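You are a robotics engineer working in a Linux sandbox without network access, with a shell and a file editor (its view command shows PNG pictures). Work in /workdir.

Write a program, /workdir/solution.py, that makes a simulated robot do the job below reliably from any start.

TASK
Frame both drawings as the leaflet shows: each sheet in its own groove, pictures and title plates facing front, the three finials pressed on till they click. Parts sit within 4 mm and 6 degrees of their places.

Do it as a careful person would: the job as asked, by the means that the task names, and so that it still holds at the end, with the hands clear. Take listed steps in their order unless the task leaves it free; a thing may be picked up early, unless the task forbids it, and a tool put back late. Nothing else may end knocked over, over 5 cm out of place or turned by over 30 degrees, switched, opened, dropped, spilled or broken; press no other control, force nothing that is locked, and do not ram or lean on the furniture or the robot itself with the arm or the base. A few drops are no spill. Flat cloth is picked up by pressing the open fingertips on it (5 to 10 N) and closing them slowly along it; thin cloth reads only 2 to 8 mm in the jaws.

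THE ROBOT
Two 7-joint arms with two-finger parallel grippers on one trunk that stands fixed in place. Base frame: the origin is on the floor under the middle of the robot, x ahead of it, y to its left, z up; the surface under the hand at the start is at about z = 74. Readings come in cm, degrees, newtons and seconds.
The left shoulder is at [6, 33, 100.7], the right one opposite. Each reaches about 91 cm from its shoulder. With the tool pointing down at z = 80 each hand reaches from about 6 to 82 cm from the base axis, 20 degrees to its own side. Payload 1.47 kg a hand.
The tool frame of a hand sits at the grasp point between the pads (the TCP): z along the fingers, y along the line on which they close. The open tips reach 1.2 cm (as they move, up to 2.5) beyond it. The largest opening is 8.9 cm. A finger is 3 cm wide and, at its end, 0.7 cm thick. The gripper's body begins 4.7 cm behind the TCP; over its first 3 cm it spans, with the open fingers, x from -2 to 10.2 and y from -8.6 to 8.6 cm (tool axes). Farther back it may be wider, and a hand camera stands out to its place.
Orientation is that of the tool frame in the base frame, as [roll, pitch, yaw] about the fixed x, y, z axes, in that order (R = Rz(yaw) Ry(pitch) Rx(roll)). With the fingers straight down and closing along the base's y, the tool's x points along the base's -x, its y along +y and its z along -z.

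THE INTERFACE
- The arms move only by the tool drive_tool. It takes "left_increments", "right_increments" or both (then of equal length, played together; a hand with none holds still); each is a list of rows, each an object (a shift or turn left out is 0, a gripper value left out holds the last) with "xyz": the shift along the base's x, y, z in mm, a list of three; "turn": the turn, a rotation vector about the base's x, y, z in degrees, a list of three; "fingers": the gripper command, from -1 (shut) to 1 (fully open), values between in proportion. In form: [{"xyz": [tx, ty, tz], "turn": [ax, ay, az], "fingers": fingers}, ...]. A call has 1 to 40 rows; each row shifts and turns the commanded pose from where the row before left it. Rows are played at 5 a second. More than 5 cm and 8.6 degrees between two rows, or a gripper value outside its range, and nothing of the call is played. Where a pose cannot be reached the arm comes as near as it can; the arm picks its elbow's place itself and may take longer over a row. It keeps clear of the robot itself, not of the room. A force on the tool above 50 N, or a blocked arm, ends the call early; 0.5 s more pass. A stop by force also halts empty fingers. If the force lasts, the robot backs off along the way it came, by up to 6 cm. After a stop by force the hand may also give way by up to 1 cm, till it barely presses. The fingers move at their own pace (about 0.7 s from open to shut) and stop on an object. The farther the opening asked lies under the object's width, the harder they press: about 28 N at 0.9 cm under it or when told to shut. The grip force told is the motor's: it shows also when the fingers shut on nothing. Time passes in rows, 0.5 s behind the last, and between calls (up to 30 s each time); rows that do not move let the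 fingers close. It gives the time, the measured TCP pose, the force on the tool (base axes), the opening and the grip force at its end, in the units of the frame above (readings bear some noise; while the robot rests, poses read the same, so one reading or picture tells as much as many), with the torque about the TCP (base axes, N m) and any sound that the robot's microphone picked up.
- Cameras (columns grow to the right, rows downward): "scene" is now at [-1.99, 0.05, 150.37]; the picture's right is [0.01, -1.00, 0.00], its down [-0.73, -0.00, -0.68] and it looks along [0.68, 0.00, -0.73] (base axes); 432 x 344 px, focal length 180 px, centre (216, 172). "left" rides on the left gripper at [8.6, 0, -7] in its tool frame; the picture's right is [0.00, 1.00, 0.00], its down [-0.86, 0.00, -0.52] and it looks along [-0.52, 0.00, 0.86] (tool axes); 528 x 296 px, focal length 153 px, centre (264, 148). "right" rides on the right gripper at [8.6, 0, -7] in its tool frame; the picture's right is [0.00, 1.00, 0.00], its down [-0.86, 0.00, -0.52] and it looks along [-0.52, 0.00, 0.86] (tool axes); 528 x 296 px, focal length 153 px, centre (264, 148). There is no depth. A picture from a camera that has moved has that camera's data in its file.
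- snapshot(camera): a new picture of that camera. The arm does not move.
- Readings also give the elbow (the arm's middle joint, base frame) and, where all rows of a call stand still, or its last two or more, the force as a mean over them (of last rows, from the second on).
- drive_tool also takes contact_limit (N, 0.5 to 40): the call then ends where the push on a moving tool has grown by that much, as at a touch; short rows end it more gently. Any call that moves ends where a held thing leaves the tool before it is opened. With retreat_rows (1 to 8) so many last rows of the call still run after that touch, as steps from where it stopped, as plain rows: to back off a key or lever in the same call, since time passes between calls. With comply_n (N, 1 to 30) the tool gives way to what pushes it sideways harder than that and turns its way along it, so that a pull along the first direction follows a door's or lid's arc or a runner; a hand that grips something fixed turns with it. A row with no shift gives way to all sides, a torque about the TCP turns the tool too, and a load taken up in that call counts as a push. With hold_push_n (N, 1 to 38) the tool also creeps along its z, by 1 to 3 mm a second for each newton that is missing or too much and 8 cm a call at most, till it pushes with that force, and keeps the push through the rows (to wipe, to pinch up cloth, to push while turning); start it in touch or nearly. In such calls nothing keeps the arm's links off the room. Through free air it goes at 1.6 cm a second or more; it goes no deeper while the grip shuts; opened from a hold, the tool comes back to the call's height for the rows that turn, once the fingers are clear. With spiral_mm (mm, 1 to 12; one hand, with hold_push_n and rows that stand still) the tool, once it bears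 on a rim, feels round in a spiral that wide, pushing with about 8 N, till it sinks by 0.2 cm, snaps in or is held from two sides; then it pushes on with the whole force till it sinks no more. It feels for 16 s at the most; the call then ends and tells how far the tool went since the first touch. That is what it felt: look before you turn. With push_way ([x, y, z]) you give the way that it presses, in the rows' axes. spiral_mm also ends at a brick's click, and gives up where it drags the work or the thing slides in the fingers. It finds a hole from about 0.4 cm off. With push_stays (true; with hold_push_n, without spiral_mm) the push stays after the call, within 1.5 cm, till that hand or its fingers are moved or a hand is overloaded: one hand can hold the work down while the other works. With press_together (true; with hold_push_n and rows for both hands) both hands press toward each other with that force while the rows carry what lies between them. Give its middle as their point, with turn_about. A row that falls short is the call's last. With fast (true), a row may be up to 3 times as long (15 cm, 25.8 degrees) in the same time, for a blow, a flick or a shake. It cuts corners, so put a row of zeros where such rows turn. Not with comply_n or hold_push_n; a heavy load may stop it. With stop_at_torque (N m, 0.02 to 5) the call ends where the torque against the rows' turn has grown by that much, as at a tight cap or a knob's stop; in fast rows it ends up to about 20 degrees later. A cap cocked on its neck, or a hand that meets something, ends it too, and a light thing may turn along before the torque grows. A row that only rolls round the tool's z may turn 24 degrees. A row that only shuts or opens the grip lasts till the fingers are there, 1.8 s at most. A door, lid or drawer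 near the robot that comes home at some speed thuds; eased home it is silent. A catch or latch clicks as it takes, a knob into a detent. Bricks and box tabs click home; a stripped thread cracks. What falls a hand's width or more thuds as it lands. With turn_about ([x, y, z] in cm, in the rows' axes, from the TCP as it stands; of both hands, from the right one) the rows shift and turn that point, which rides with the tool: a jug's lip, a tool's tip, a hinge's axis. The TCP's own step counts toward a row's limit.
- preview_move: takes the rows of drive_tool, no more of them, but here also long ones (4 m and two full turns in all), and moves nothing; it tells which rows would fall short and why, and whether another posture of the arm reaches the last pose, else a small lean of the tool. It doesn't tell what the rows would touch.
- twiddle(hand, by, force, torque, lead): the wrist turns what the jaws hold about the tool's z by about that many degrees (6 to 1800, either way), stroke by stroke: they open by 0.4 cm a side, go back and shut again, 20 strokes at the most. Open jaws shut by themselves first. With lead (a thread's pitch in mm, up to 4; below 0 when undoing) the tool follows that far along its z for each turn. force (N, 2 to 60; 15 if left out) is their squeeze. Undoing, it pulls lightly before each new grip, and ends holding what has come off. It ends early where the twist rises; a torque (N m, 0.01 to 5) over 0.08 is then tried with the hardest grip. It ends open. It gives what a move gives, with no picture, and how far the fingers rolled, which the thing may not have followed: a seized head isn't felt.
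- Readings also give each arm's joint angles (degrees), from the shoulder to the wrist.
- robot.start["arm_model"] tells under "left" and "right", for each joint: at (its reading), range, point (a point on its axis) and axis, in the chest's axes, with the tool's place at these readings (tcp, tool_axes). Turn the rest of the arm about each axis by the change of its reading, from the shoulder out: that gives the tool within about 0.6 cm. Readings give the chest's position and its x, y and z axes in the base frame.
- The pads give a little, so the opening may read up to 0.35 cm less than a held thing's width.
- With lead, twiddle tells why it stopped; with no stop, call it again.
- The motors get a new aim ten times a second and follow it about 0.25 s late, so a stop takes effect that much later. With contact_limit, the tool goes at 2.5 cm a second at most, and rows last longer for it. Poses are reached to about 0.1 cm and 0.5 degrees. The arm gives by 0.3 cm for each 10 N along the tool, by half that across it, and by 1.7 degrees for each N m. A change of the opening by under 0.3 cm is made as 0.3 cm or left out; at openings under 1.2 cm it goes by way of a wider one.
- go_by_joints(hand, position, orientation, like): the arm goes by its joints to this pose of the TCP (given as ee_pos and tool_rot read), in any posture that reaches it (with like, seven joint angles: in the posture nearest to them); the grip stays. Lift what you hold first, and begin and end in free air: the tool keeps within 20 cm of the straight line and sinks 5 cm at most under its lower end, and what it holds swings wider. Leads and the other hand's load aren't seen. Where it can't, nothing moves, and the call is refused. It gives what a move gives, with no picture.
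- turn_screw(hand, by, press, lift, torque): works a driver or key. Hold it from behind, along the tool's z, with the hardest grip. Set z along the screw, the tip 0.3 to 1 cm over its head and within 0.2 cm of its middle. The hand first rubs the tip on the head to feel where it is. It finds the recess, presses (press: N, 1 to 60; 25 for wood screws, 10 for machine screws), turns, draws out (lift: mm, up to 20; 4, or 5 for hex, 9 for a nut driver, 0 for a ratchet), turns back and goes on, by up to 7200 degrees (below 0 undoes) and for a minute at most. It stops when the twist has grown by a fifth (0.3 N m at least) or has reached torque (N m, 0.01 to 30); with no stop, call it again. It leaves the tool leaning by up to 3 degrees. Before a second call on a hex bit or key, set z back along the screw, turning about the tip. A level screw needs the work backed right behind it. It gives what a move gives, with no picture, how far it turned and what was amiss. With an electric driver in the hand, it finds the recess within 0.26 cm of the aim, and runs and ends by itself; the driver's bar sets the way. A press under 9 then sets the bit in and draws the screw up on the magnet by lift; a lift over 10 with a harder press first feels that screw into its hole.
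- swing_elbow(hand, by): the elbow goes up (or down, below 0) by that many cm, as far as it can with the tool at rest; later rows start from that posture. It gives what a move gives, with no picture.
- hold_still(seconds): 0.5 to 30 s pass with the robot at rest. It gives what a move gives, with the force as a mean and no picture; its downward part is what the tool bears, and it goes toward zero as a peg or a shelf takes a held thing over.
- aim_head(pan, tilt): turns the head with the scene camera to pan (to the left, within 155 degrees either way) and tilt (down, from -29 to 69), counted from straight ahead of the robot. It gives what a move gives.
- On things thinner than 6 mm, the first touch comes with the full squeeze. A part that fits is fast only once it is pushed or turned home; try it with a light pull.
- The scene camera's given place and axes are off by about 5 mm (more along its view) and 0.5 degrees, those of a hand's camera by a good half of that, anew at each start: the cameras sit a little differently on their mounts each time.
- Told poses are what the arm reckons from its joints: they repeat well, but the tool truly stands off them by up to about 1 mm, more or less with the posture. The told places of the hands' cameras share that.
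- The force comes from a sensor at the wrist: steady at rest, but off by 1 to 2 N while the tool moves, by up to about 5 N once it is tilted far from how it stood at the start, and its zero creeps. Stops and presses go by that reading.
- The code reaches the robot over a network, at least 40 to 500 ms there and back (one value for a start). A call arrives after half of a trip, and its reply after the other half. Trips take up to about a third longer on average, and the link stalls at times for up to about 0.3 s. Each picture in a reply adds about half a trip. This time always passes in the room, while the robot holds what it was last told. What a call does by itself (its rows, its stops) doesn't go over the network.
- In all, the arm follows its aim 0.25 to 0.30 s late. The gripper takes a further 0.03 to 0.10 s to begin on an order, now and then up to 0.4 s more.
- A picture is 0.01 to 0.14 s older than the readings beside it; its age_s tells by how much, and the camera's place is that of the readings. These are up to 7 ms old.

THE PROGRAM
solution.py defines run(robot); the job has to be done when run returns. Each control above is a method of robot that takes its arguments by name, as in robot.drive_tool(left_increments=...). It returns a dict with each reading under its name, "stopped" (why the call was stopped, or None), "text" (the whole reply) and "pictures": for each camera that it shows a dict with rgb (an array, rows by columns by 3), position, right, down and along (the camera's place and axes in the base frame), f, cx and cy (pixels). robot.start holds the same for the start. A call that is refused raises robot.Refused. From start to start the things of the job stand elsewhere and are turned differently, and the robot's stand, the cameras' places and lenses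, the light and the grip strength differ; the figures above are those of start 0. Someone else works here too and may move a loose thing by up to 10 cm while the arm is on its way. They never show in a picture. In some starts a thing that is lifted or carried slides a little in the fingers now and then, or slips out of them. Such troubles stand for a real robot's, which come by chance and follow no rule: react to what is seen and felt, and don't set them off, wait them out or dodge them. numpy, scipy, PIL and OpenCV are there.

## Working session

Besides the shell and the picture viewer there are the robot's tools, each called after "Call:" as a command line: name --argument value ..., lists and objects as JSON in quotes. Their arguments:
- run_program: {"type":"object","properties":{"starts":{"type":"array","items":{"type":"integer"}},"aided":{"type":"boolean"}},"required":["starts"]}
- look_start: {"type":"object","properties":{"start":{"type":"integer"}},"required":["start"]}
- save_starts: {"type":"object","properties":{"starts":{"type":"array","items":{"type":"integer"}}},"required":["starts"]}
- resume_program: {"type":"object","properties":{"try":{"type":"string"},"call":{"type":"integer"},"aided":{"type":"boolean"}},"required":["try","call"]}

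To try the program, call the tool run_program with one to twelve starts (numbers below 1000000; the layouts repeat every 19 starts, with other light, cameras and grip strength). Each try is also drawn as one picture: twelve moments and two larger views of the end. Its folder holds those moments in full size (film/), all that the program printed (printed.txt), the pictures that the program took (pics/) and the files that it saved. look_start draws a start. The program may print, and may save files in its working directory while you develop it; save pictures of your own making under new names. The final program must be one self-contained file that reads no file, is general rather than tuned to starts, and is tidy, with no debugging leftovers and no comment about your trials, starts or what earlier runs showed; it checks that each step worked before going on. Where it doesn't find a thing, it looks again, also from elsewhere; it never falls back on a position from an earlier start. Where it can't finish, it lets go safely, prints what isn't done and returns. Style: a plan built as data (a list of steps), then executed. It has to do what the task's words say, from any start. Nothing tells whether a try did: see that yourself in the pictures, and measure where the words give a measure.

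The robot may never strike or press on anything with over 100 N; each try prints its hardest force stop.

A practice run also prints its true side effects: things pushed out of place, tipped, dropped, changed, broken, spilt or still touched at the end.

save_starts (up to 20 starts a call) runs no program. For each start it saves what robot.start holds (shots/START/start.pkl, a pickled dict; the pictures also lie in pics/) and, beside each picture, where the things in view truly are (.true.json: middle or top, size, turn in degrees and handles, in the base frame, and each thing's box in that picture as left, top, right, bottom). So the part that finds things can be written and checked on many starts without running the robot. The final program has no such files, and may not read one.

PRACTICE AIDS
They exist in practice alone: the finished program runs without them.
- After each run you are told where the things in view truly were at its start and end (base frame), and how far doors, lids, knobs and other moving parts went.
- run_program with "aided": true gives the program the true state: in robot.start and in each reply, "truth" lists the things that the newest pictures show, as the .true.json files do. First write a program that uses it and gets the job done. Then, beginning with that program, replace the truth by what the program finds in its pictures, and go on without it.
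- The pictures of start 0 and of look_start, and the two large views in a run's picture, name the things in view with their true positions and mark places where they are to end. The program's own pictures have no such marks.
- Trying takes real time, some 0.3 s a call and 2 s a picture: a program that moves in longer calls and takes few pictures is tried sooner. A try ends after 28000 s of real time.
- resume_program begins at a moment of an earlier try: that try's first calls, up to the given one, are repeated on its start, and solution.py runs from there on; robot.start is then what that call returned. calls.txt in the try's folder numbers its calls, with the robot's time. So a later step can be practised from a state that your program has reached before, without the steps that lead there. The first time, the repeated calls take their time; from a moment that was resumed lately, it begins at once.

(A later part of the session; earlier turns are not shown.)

```bash
cd /workdir && grep -v "^   c" runs/016_start2/log.txt | cut -c1-190 | sed -n 1,200p | grep -v "^ presence" | head -120
```

```text
STEP find the kit c0
 find_stand left rack True [60.68 32.58 75.8 ] 0.7 [0.4s]
 find_stand right rack True [ 61.49 -27.27  75.8 ] 0.6 [0.4s]
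 find_stand plinth True [56.78 -1.61 76.4 ] -173.5 [0.2s]
 learn_mount [-0.41 -0.22 -0.2   0.17  0.09 -0.13] [0.7s]
 learn_mount [-0.02  0.08  0.02  0.06  0.22 -0.04] [0.8s]
 learn_mount [-0.14 -0.16 -0.07  0.27 -0.12  0.6 ] [0.2s]
STEP set the plinth ready c23
 anchor plinth share 0.77 sup 86 at [57.69 -1.14 76.56] -173.4 err [-0.01  0.06  0.16] yaw 0.6 tilt 0 [0.0s]
 find_stand plinth True [55.35  2.11 76.4 ] -159.2 [0.2s]
 draw Stroke(socket=np.int64(-1), way=array([-4.  ,  6.93,  0.  ])) left [0.3s]
 anchor plinth share 0.80 sup 80 at [55.26  2.04 76.4 ] -159.2 err [-0.04  0.04  0.  ] yaw 0.8 tilt 0 [0.0s]
 find_stand plinth True [55.28 -0.25 76.4 ] -150.7 [0.2s]
 draw Stroke(socket=np.int64(1), way=array([ 0.52, -4.97,  0.  ])) left [0.4s]
 anchor plinth share 0.81 sup 103 at [55.3  -0.2  76.62] -150.7 err [0.1  0.1  0.22] yaw 0.3 tilt 0 [0.0s]
 find_stand plinth True [52.47 -1.39 76.4 ] -150.4 [0.2s]
 draw Stroke(socket=np.int64(-1), way=array([-3.91, -0.83,  0.  ])) left [0.6s]
 anchor plinth share 0.71 sup 33 at [52.3  -1.69 76.39] -150.4 err [ 0.   -0.19 -0.01] yaw 0.6 tilt 0 [0.0s]
 find_stand plinth True [48.15  0.44 76.4 ] -133.9 [0.3s]
 draw Stroke(socket=np.int64(-1), way=array([-17.8 ,  12.93,   0.  ])) left [0.4s]
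 anchor plinth share 0.83 sup 111 at [48.21  0.77 76.45] -133.8 err [0.11 0.17 0.05] yaw 0.2 tilt 0 [0.0s]
 find_stand plinth True [48.59  1.01 76.4 ] -133.4 [0.3s]
 draw Stroke(socket=np.int64(0), way=array([9.78, 2.08, 0.  ])) left [0.4s]
 anchor plinth share 0.71 sup 33 at [48.74  0.63 76.43] -132.8 err [ 0.14 -0.27  0.03] yaw 1.2 tilt 0 [0.0s]
 find_stand plinth False  [0.3s]
 !draw: the plinth is not where it was drawn to
 find_stand plinth True [42.92  2.89 76.4 ] -111.2 [0.3s]
 anchor plinth share 0.65 sup 38 at [43.17  2.96 76.5 ] -111.4 err [-0.03 -0.04  0.1 ] yaw -0.4 tilt 0 [0.0s]
 find_stand plinth True [47.08  3.39 76.4 ] -95.7 [0.2s]
 draw Stroke(socket=np.int64(1), way=array([8., 0., 0.])) right [0.5s]
STEP fit the left post c93
 best_carry left cost 0.5 hold 0 w 3.0 cam 91 lean 0 -> 84 0 floor 0.0 [0.1s]
 anchor left rack share 0.60 sup 217 at [61.94 33.07 75.93] 0.4  [0.1s]
 anchor plinth share 0.76 sup 36 at [47.15  3.35 76.41] -95.3 err [0.05 0.05 0.01] yaw -0.3 tilt 0 [0.0s]
 measure left post moved in tool [-0.07 -0.08  0.1  -0.41  0.91  0.03] over seat [-0.07  0.    4.81  0.42  1.01] err [-0.09  0.03 -0.08] yaw 0.1 tilt 0 [0.2s]
 anchor plinth share 0.83 sup 38 at [47.14  3.35 76.42] -95.3 err [0.04 0.05 0.02] yaw -0.3 tilt 0 [0.0s]
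 measure left post moved in tool [-0.01 -0.01  0.02 -0.12 -0.66 -0.02] over seat [ 0.17  0.15  2.49  0.23 -0.65] err [-0.03 -0.02 -0.09] yaw 0.8 tilt 1 [0.2s]
 anchor plinth share 0.75 sup 79 at [47.17  3.32 76.41] -95.1 err [0.08 0.02 0.01] yaw -0.1 tilt 0 [0.0s]
STEP fit the right post c113
 best_carry right cost 4.2 hold 0 w 3.0 cam -90 lean 0 -> -95 0 floor 0.0 [0.4s]
 anchor right rack share 0.60 sup 220 at [ 61.88 -27.09  76.02] -0.0  [0.1s]
 anchor plinth share 0.82 sup 44 at [47.02  3.27 76.45] -95.6 err [-0.08 -0.03  0.05] yaw -0.6 tilt 0 [0.0s]
 measure right post moved in tool [-0.09  0.02  0.3  -0.09 -0.53  0.02] over seat [ 0.36 -0.13  4.62  0.05 -0.52] err [-0.09  0.07  0.26] yaw -0.0 tilt 1 [0.2s]
 anchor plinth share 0.79 sup 41 at [47.05  3.29 76.45] -95.7 err [-0.05 -0.01  0.05] yaw -0.7 tilt 0 [0.0s]
 measure right post moved in tool [-0.05  0.02  0.03 -0.01  0.33  0.03] over seat [-0.05  0.02  2.46  0.08  0.3 ] err [-0.07  0.1   0.21] yaw 0.4 tilt 1 [0.2s]
 anchor plinth share 0.73 sup 85 at [47.03  3.3  76.45] -95.4 err [-0.07  0.    0.05] yaw -0.4 tilt 0 [0.0s]
STEP fit the middle post c134
 best_carry left cost 32.3 hold 8 w 3.0 cam 90 lean 30 -> -95 30 floor 0.0 [61.5s]
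 anchor left rack share 0.64 sup 198 at [62.01 32.89 75.85] 0.3  [0.1s]
 anchor plinth share 0.72 sup 72 at [47.16  3.47 76.35] -95.0 err [ 0.06  0.17 -0.05] yaw -0.0 tilt 0 [0.0s]
 measure middle post moved in tool [ 0.14  0.04 -0.04  0.05 -0.82  0.09] over seat [-0.03  0.06  5.12  0.97 -0.43] err [0.08 0.18 0.07] yaw 0.5 tilt 0 [0.2s]
 anchor plinth share 0.72 sup 64 at [47.18  3.36 76.4 ] -95.1 err [ 0.08  0.06 -0.  ] yaw -0.1 tilt 0 [0.0s]
 measure middle post moved in tool [ 0.03 -0.03 -0.06 -0.14 -0.51 -0.17] over seat [-0.15 -0.09  2.56 -0.98 -0.55] err [0.03 0.19 0.16] yaw 0.2 tilt 1 [0.2s]
 anchor plinth share 0.72 sup 64 at [47.15  3.13 76.51] -95.1 err [ 0.05 -0.17  0.11] yaw -0.1 tilt 0 [0.0s]
 measure middle post moved in tool [ 0.04  0.02  0.   -0.01 -0.    0.06] over seat [-0.21 -0.04  2.1  -0.3  -0.29] err [0.01 0.23 0.11] yaw 0.6 tilt 1 [0.2s]
 anchor plinth share 0.72 sup 64 at [47.16  3.11 76.49] -95.2 err [ 0.06 -0.19  0.09] yaw -0.2 tilt 0 [0.0s]
 measure middle post moved in tool [-0.    0.01  0.01 -0.06 -0.06  0.02] over seat [ 0.02 -0.01  2.21  0.18 -0.6 ] err [-0.01  0.17  0.2 ] yaw -0.0 tilt 1 [0.2s]
 anchor plinth share 0.73 sup 64 at [47.14  3.1  76.52] -95.0 err [ 0.04 -0.2   0.12] yaw -0.0 tilt 0 [0.0s]
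 measure middle post moved in tool [ 0.01 -0.02 -0.01 -0.05 -0.3  -0.02] over seat [-0.01  0.23  2.12 -0.48  0.37] err [0.02 0.23 0.14] yaw 0.2 tilt 1 [0.2s]
 anchor plinth share 0.72 sup 62 at [47.14  3.12 76.52] -95.1 err [ 0.04 -0.18  0.12] yaw -0.1 tilt 0 [0.0s]
 measure middle post moved in tool [ 0.02  0.   -0.04 -0.04 -0.79  0.02] over seat [ 0.07  0.22  2.19 -1.25  0.34] err [0.02 0.21 0.11] yaw 0.0 tilt 0 [0.2s]
 best_way_round middle post 0.74 [38.04 31.49 82.55] up [-0.  0.  1.] [0.2s]
 inspect middle post True err [-0.06 -0.01 -0.05] yaw -3.2 tilt 0 [0.4s]
 best_carry left cost 9.7 hold 0 w 3.0 cam -3 lean 0 -> -95 0 floor 0.0 [3.8s]
 anchor plinth share 0.81 sup 78 at [47.16  3.2  76.49] -94.9 err [ 0.06 -0.1   0.09] yaw 0.1 tilt 0 [0.0s]
 measure middle post moved in tool [ 0.02 -0.03 -0.23 -0.28  1.22  0.  ] over seat [ 0.27 -0.21  5.1  -0.4  -1.11] err [0.06 0.07 0.18] yaw 0.9 tilt 1 [0.2s]
 anchor plinth share 0.85 sup 74 at [47.15  3.2  76.49] -95.1 err [ 0.05 -0.1   0.09] yaw -0.1 tilt 0 [0.0s]
 measure middle post moved in tool [ 0.05  0.09  0.42  0.08 -0.98  0.02] over seat [-0.11  0.01  2.06  0.19  0.88] err [ 0.04  0.09 -0.25] yaw 0.9 tilt 1 [0.2s]
 anchor plinth share 0.84 sup 77 at [47.16  3.18 76.47] -95.1 err [ 0.06 -0.12  0.07] yaw -0.1 tilt 0 [0.0s]
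 measure middle post moved in tool [ 0.05 -0.01 -0.04  0.04 -0.3  -0.02] over seat [-0.09  0.07  2.2   0.38  0.52] err [-0.01  0.09 -0.22] yaw 0.9 tilt 0 [0.2s]
 anchor plinth share 0.84 sup 78 at [47.16  3.17 76.5 ] -95.0 err [ 0.07 -0.13  0.1 ] yaw -0.0 tilt 0 [0.0s]
 measure middle post moved in tool [ 0.01 -0.02  0.04 -0.07  1.35  0.  ] over seat [ 0.22  0.01  2.09 -0.26 -1.36] err [-0.  -0.1 -0.3] yaw 0.9 tilt 0 [0.2s]
 anchor plinth share 0.73 sup 119 at [47.17  3.2  76.52] -95.0 err [ 0.07 -0.1   0.12] yaw 0.0 tilt 0 [0.1s]
STEP fit the left backing c253
 best_carry left cost 0.3 hold 0 w 0.3 cam -90 lean 0 -> -95 0 floor 0.0 [0.1s]
 anchor left rack share 0.63 sup 212 at [62.08 33.01 75.94] 0.4  [0.1s]
 anchor plinth share 0.70 sup 63 at [47.25  3.29 76.42] -95.2 err [ 0.15 -0.01  0.02] yaw -0.2 tilt 0 [0.0s]
 measure left backing moved in tool [ 0.05 -0.01  0.    0.28 -0.02 -0.06] over seat [ 0.01 -0.18 17.08  0.34  0.06] err [ 0.09 -0.03  0.15] yaw -0.1 tilt 0 [0.2s]
 anchor plinth share 0.72 sup 69 at [47.22  3.29 76.39] -95.3 err [ 0.12 -0.01 -0.01] yaw -0.3 tilt 0 [0.0s]
 measure left backing moved in tool [ 0.03  0.02 -0.01 -0.02 -0.13 -0.01] over seat [-0.04  0.   14.67 -0.14  0.11] err [ 0.09 -0.04  0.11] yaw -0.1 tilt 1 [0.2s]
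 anchor plinth share 0.64 sup 101 at [47.16  3.31 76.38] -95.3 err [ 0.07  0.01 -0.02] yaw -0.3 tilt 0 [0.0s]
STEP fit the right backing c273
 best_carry None [0.3s]
 best_carry right cost 5.6 hold 0 w 0.3 cam -90 lean 0 -> -95 0 floor 0.0 [0.1s]
 anchor right rack share 0.65 sup 227 at [ 61.89 -27.05  76.01] -0.1  [0.1s]
 anchor plinth share 0.71 sup 66 at [46.98  3.2  76.45] -95.3 err [-0.12 -0.1   0.05] yaw -0.3 tilt 0 [0.0s]
 measure right backing moved in tool [ 0.05  0.02 -0.03 -0.11  0.04  0.08] over seat [-0.13  0.11 16.98  0.21  0.22] err [-0.02 -0.11  0.28] yaw -0.1 tilt 1 [0.2s]
 anchor plinth share 0.71 sup 67 at [46.99  3.22 76.44] -95.4 err [-0.11 -0.08  0.04] yaw -0.4 tilt 0 [0.0s]
 measure right backing moved in tool [-0.03  0.    0.19  0.03  0.85 -0.04] over seat [ 0.17  0.05 14.43  0.27 -1.13] err [-0.09 -0.13  0.01] yaw -0.5 tilt 0 [0.2s]
 anchor plinth share 0.67 sup 123 at [47.    3.27 76.5 ] -95.4 err [-0.1  -0.03  0.1 ] yaw -0.4 tilt 0 [0.1s]
STEP fit the left drawing c297
 best_carry left cost 8.4 hold 0 w 0.3 cam 90 lean 15 -> 85 15 floor 3.9 [0.1s]
 anchor left rack share 0.69 sup 237 at [62.   33.26 75.79] 0.5  [0.1s]
 best_way_round left drawing 0.93 [44.32 39.15 75.54] up [-0.02  0.99  0.15] [0.1s]
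 hunt left drawing 0.93 [44.36 39.1  75.41] up [ 0.03  0.99 -0.14] [1.6s]
 best_way_round left drawing 0.81 [44.24 39.08 75.38] up [-0.    0.99 -0.17] [0.1s]
 inspect left drawing True err [-0.06  0.08  0.08] yaw 0.3 tilt 100 [0.3s]
 best_carry None [0.0s]
 best_way_round left drawing 0.82 [44.24 39.1  75.39] up [-0.    0.99 -0.17] [0.1s]
 inspect left drawing True err [-0.06  0.1   0.09] yaw 0.4 tilt 100 [0.3s]
 best_carry None [0.0s]
 best_way_round left drawing 0.81 [44.25 39.1  75.41] up [0.   0.99 0.17] [0.1s]
 inspect left drawing True err [-0.05  0.1   0.11] yaw -179.6 tilt 100 [0.3s]
 best_carry None [0.0s]
 best_way_round left drawing 0.81 [44.22 39.12 75.39] up [0.   0.99 0.16] [0.1s]
 inspect left drawing True err [-0.08  0.12  0.09] yaw -179.7 tilt 100 [0.3s]
 best_carry None [0.0s]
```

View /workdir/runs/016_start2/film.png

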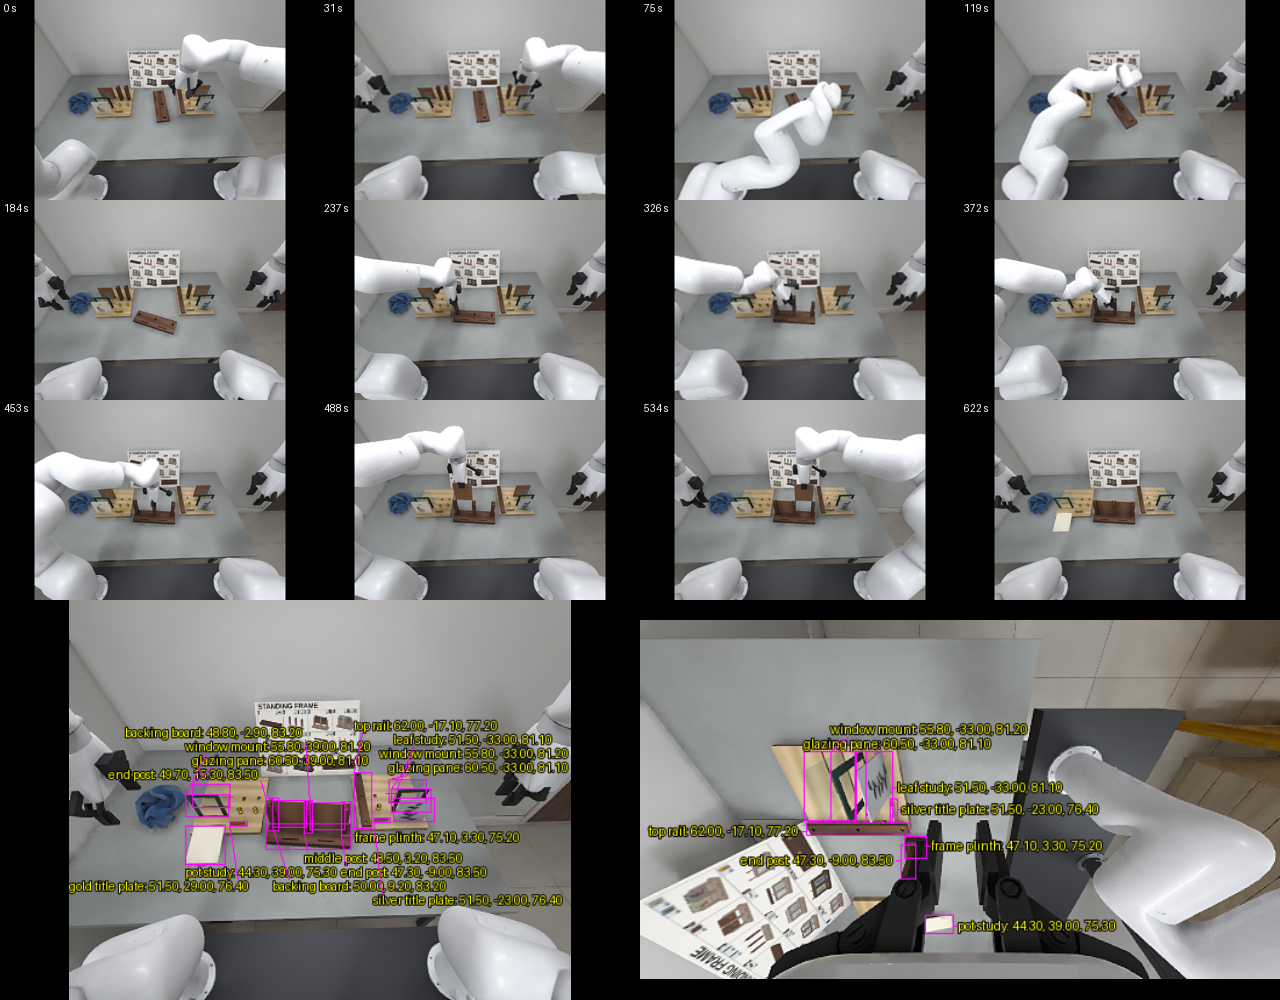

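```bash
cd /workdir && sed -n '/STEP set the plinth/,/STEP fit the left post/p' runs/016_start2/log.txt | grep "^   c" | grep -v view | cut -c1-130 | head -60; sed -n '/STEP fit the left drawing/,+14p' runs/016_start2/log.txt | cut -c1-150
```

```text
   c24 t52.6 drive l n24 [67.9, -1.42, 82.76] F [0.0, -0.5, -0.2] op 5.0  
   c26 t53.9 drive l n1 [67.94, -1.24, 80.51] F [0.0, 0.0, 0.3] op 5.0  
   c27 t56.6 drive l n9 [68.02, -1.21, 79.14] F [-0.5, 0.5, 1.2] op 5.0 stopped in row 9 (left hand): the force on th 
   c28 t57.7 drive l n2 [67.95, -1.22, 79.14] F [-0.8, 1.6, 1.5] op 5.0  
   c29 t61.6 drive l n8 [64.33, 5.53, 79.81] F [4.2, -2.9, 6.5] op 5.04  
   c30 t62.5 drive l n1 [64.42, 5.51, 79.77] F [2.6, -1.1, 7.7] op 5.04  
   c31 t63.5 drive l n2 [64.04, 5.5, 86.09] F [-0.2, -0.4, -0.2] op 5.0  
   c33 t75.5 drive l n30 [46.37, -2.93, 82.74] F [0.3, 0.3, 0.0] op 5.0  
   c35 t76.6 drive l n1 [46.3, -3.02, 80.34] F [0.0, 0.2, 0.0] op 5.0  
   c36 t79.1 drive l n9 [46.31, -3.01, 79.03] F [0.5, -0.2, 0.7] op 5.0 stopped in row 9 (left hand): the force on th 
   c37 t80.2 drive l n2 [46.24, -2.99, 79.05] F [0.2, -0.3, 0.4] op 5.0  
   c38 t82.8 drive l n5 [46.78, -7.84, 79.23] F [-0.4, 2.4, 4.4] op 5.04  
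   c39 t83.8 drive l n1 [46.75, -7.72, 79.16] F [2.2, 0.0, 1.7] op 5.04  
   c40 t84.9 drive l n2 [46.71, -7.67, 86.02] F [0.1, 0.0, -0.6] op 5.0  
   c42 t99.2 drive l n27 [64.44, 4.33, 82.72] F [-0.3, -0.9, -0.1] op 5.0  
   c44 t100.5 drive l n1 [64.45, 4.34, 80.53] F [0.0, -0.5, -0.2] op 5.0  
   c45 t103.0 drive l n9 [64.52, 4.37, 79.33] F [-0.7, 1.3, 1.6] op 5.0 stopped in row 9 (left hand): the force on th 
   c46 t104.1 drive l n2 [64.52, 4.35, 79.34] F [0.0, -0.6, 0.0] op 5.0  
   c47 t106.3 drive l n4 [60.73, 3.5, 79.95] F [2.1, -1.9, 6.4] op 5.04  
   c48 t107.2 drive l n1 [60.95, 3.52, 79.84] F [1.5, -1.4, 5.3] op 5.04  
   c49 t108.3 drive l n2 [60.74, 3.63, 86.36] F [-0.1, -0.4, -0.2] op 5.0  
   c51 t118.9 drive l n21 [61.87, 4.62, 82.78] F [0.1, 0.3, 0.1] op 5.0  
   c53 t120.2 drive l n1 [61.71, 4.39, 80.34] F [-0.3, 0.2, -0.6] op 5.0  
   c54 t122.7 drive l n9 [61.77, 4.32, 79.28] F [0.0, -0.2, 0.9] op 5.0 stopped in row 9 (left hand): the force on th 
   c55 t123.8 drive l n2 [61.73, 4.35, 79.3] F [1.1, 0.2, 0.4] op 5.0  
   c56 t133.3 drive l n22 [43.93, 17.35, 79.29] F [0.3, 0.1, -0.3] op 5.0  
   c57 t134.1 drive l n1 [44.06, 17.17, 79.29] F [0.3, 0.0, -0.3] op 5.0  
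   c58 t135.2 drive l n2 [44.04, 17.28, 86.3] F [0.3, 0.5, -0.5] op 5.0  
   c60 t144.6 drive l n21 [47.01, -0.64, 82.66] F [0.1, -0.3, 0.0] op 5.0  
   c62 t145.7 drive l n1 [47.01, -0.32, 80.35] F [0.0, -0.2, -0.1] op 5.0  
   c63 t148.1 drive l n9 [46.96, -0.38, 79.18] F [-0.6, -1.4, 0.5] op 4.96 stopped in row 9 (left hand): the force on th 
   c64 t149.2 drive l n2 [47.02, -0.33, 79.3] F [-1.4, -1.3, 0.4] op 4.96  
   c65 t153.9 drive l n10 [56.78, 1.85, 79.18] F [-0.3, -0.7, 0.1] op 5.0  
   c66 t154.8 drive l n1 [56.56, 1.74, 79.27] F [0.1, -0.5, -0.2] op 5.0  
   c67 t155.9 drive l n2 [56.58, 1.85, 86.22] F [0.2, -0.3, -0.6] op 5.0  
   c69 t164.3 drive l n24 [55.69, 9.27, 82.9] F [0.2, 0.3, 0.2] op 5.0  
   c71 t166.2 drive l n1 [55.81, 8.94, 80.5] F [0.2, 0.3, 0.2] op 5.0  
   c72 t168.6 drive l n9 [55.83, 8.9, 79.21] F [0.2, -0.2, 0.3] op 5.0 stopped in row 9 (left hand): the force on th 
   c73 t170.4 drive l n2 [55.86, 9.05, 79.32] F [0.3, 0.3, -0.1] op 5.0  
   c74 t175.9 drive l n12 [45.4, 13.81, 79.77] F [7.3, -0.6, 6.5] op 5.11  
   c75 t176.8 drive l n1 [45.44, 13.79, 79.78] F [4.2, 0.0, 7.0] op 5.07  
   c76 t177.9 drive l n2 [45.08, 13.93, 86.32] F [0.1, 0.3, -0.7] op 5.0  
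   c78 t181.6 drive l n13 [33.95, 42.05, 110.03] F [0.3, -0.1, -0.3] op 5.0  
   c79 t183.6 go_by l n0 [34.04, 42.0, 109.97] F [0.6, 0.1, -0.1] op 5.0  
   c81 t195.0 drive r n40 [40.86, -12.55, 84.65] F [-0.8, 0.5, 0.3] op 5.0  
   c82 t196.7 drive r n5 [41.45, -10.31, 82.74] F [0.2, -0.2, 0.1] op 5.0  
   c84 t197.8 drive r n1 [41.66, -10.24, 80.45] F [0.0, -0.2, 0.1] op 5.0  
   c85 t200.2 drive r n9 [41.67, -10.28, 79.12] F [-0.1, -0.2, 0.2] op 5.0 stopped in row 9 (right hand): the force on t 
   c86 t201.3 drive r n2 [41.67, -10.27, 79.13] F [-0.2, -0.5, 1.0] op 5.0  
   c87 t205.2 drive r n8 [49.52, -10.23, 79.35] F [-5.2, -1.4, 6.0] op 5.04  
   c88 t206.1 drive r n1 [49.48, -10.21, 79.35] F [-2.1, -1.3, 5.9] op 5.0  
   c89 t207.2 drive r n2 [49.4, -10.27, 86.11] F [0.1, -0.2, -0.5] op 5.0  
   c91 t216.5 drive r n40 [35.4, -39.5, 108.4] F [0.2, -0.2, 0.1] op 5.0  
   c92 t218.1 drive r n5 [34.28, -41.76, 110.1] F [0.0, 0.1, -0.2] op 5.0  
   c93 t219.7 go_by r n0 [33.97, -42.01, 109.98] F [-0.2, 0.1, -0.1] op 5.0  
STEP fit the left drawing c297
 best_carry left cost 8.4 hold 0 w 0.3 cam 90 lean 15 -> 85 15 floor 3.9 [0.1s]
   c298 t551.3 drive r n14 [34.05, -41.96, 109.99] F [-0.1, -0.2, 0.2] op 2.2  
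   c299 t552.7 go_by r n0 [34.02, -41.99, 110.04] F [0.0, -0.1, 0.0] op 2.2  
   c300 t555.4 drive l n10 [51.47, 39.12, 93.49] F [-0.4, -0.1, 0.3] op 2.2  
   c301 view 76 left
 anchor left rack share 0.69 sup 237 at [62.   33.26 75.79] 0.5  [0.1s]
 presence left drawing 0.76 [0.0s]
   c302 t556.8 drive l n2 [51.37, 39.46, 92.31] F [-0.1, -0.1, 0.4] op 2.2  
   c303 t559.7 drive l n11 [51.32, 39.42, 87.21] F [-0.5, -0.3, 0.3] op 2.2  
   c304 t561.1 drive l n1 [51.39, 39.4, 87.22] F [0.2, -0.2, 0.4] op 0.32  
   c305 t562.5 drive l n3 [51.38, 39.37, 89.24] F [-0.3, -0.2, -0.1] op 0.29  
   c306 t563.8 drive l n15 [51.33, 39.4, 104.46] F [-0.4, 0.1, 0.2] op 0.0 stopped in row 4 (left hand): the held thing  
   c307 t566.1 drive l n8 [33.95, 42.01, 109.99] F [-0.3, 0.1, 0.3] op 0.0  
   c308 t570.4 drive l n15 [44.38, 39.23, 100.06] F [-0.2, 0.0, 0.2] op 8.87  
```

```bash
cd /workdir && sed -n '/STEP fit the middle post/,/STEP fit the left backing/p' runs/016_start2/log.txt | grep "^   c" | cut -c1-120 | awk 'NR<22 || NR>88'
```

```text
   c135 t308.7 drive r n13 [33.91, -41.95, 110.0] F [0.2, -0.1, -0.3] op 5.21  
   c136 t312.5 drive l n13 [64.06, 21.77, 94.64] F [0.2, 0.6, 0.2] op 5.24  
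   c137 view 39 left
   c138 t313.9 drive l n2 [64.12, 21.6, 93.46] F [0.1, 0.6, -0.1] op 5.24  
   c139 t317.4 drive l n14 [64.11, 21.6, 86.54] F [-0.1, 0.5, 0.0] op 5.24  
   c140 t318.7 drive l n1 [64.11, 21.61, 86.56] F [0.1, 0.4, 0.1] op 3.0  
   c141 t319.9 drive l n3 [64.07, 21.67, 88.65] F [0.1, 0.6, 0.0] op 3.0  
   c142 t326.3 drive l n27 [48.75, 4.85, 92.03] F [0.2, -0.4, -0.3] op 3.0  
   c143 view 40 left
   c144 view 41 scene
   c145 t328.7 drive l n3 [48.7, 4.86, 89.41] F [-0.2, -0.2, 0.0] op 3.0  
   c146 t329.6 drive l n1 [48.7, 4.86, 89.44] F [-0.1, -0.2, 0.0] op 3.0  
   c147 view 42 left
   c148 view 43 scene
   c149 t331.4 drive l n2 [48.71, 4.91, 88.65] F [0.0, -0.1, 0.0] op 3.0  
   c150 t332.8 drive l n8 [48.75, 4.89, 88.44] F [0.1, -0.1, 0.2] op 3.0 stopped in row 4 (left hand): the force on th 
   c151 t333.8 drive l n1 [48.7, 4.9, 89.07] F [-0.1, -0.2, -0.4] op 3.0  
   c152 t334.6 drive l n1 [48.69, 4.89, 89.05] F [0.1, -0.4, -0.5] op 3.0  
   c153 view 44 left
   c154 view 45 scene
   c155 t336.4 drive l n2 [48.82, 4.6, 88.8] F [-0.1, -0.2, -0.3] op 3.0  
   c223 view 55 left
   c224 view 56 scene
   c225 t439.8 drive l n3 [48.56, 3.07, 90.39] F [-0.5, 0.2, -0.1] op 3.04  
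   c226 t440.7 drive l n1 [48.58, 3.08, 90.44] F [-0.4, 0.1, 0.0] op 3.04  
   c227 view 57 left
   c228 view 58 scene
   c229 t442.4 drive l n2 [48.58, 3.16, 90.27] F [-0.1, 0.1, 0.3] op 3.04  
   c230 t444.5 drive l n8 [48.62, 3.17, 89.31] F [-0.3, 0.4, 0.3] op 3.04 stopped in row 7 (left hand): the force on th 
   c231 t445.6 drive l n2 [48.62, 3.17, 90.53] F [-0.2, 0.1, -0.1] op 3.04  
   c232 t446.5 drive l n1 [48.62, 3.17, 90.52] F [-0.3, 0.2, -0.2] op 3.04  
   c233 view 59 left
   c234 view 60 scene
   c235 t448.3 drive l n2 [48.59, 3.13, 90.18] F [-0.3, 0.1, 0.1] op 3.04  
   c236 t450.4 drive l n8 [48.69, 3.25, 89.27] F [0.1, 0.6, 0.8] op 3.04 stopped in row 7 (left hand): the force on th 
   c237 t451.5 drive l n2 [48.63, 3.16, 90.45] F [-0.3, 0.2, 0.0] op 3.04  
   c238 t452.4 drive l n1 [48.67, 3.23, 90.47] F [0.0, 0.1, 0.0] op 3.04  
   c239 view 61 left
   c240 view 62 scene
   c241 t454.1 drive l n2 [48.53, 3.31, 90.27] F [0.0, 0.0, 0.0] op 3.04  
   c242 t456.3 drive l n8 [48.6, 3.14, 89.28] F [-0.3, -0.6, 0.6] op 3.04 stopped in row 8 (left hand): the force on th 
   c243 t457.4 drive l n2 [48.59, 3.29, 90.55] F [-0.3, 0.2, -0.3] op 3.04  
   c244 t458.5 drive l n2 [48.61, 3.03, 90.27] F [-0.3, 0.2, 0.1] op 3.04  
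   c245 t460.7 drive l n8 [48.54, 3.02, 89.21] F [-0.6, 0.2, 0.1] op 3.04 stopped in row 8 (left hand): the force on th 
   c246 t461.8 drive l n2 [48.62, 2.98, 90.63] F [-0.2, 0.3, 0.0] op 3.04  
   c247 t462.9 drive l n2 [48.48, 3.23, 90.31] F [-0.1, 0.1, 0.1] op 3.04  
   c248 t465.4 drive l n9 [48.41, 3.21, 88.62] F [0.8, -0.8, -0.5] op 3.0  
   c249 t466.6 drive l n3 [48.46, 3.18, 88.05] F [0.1, -0.1, 0.3] op 3.0  
   c250 t467.7 drive l n1 [48.46, 3.18, 88.04] F [-0.2, 0.1, 0.2] op 5.24  
   c251 t469.0 drive l n3 [48.44, 3.21, 89.48] F [-0.3, 0.1, 0.2] op 5.24  
   c252 t470.3 drive l n3 [48.4, 3.23, 94.52] F [-0.1, 0.1, 0.5] op 5.24  
   c253 view 63 left
```

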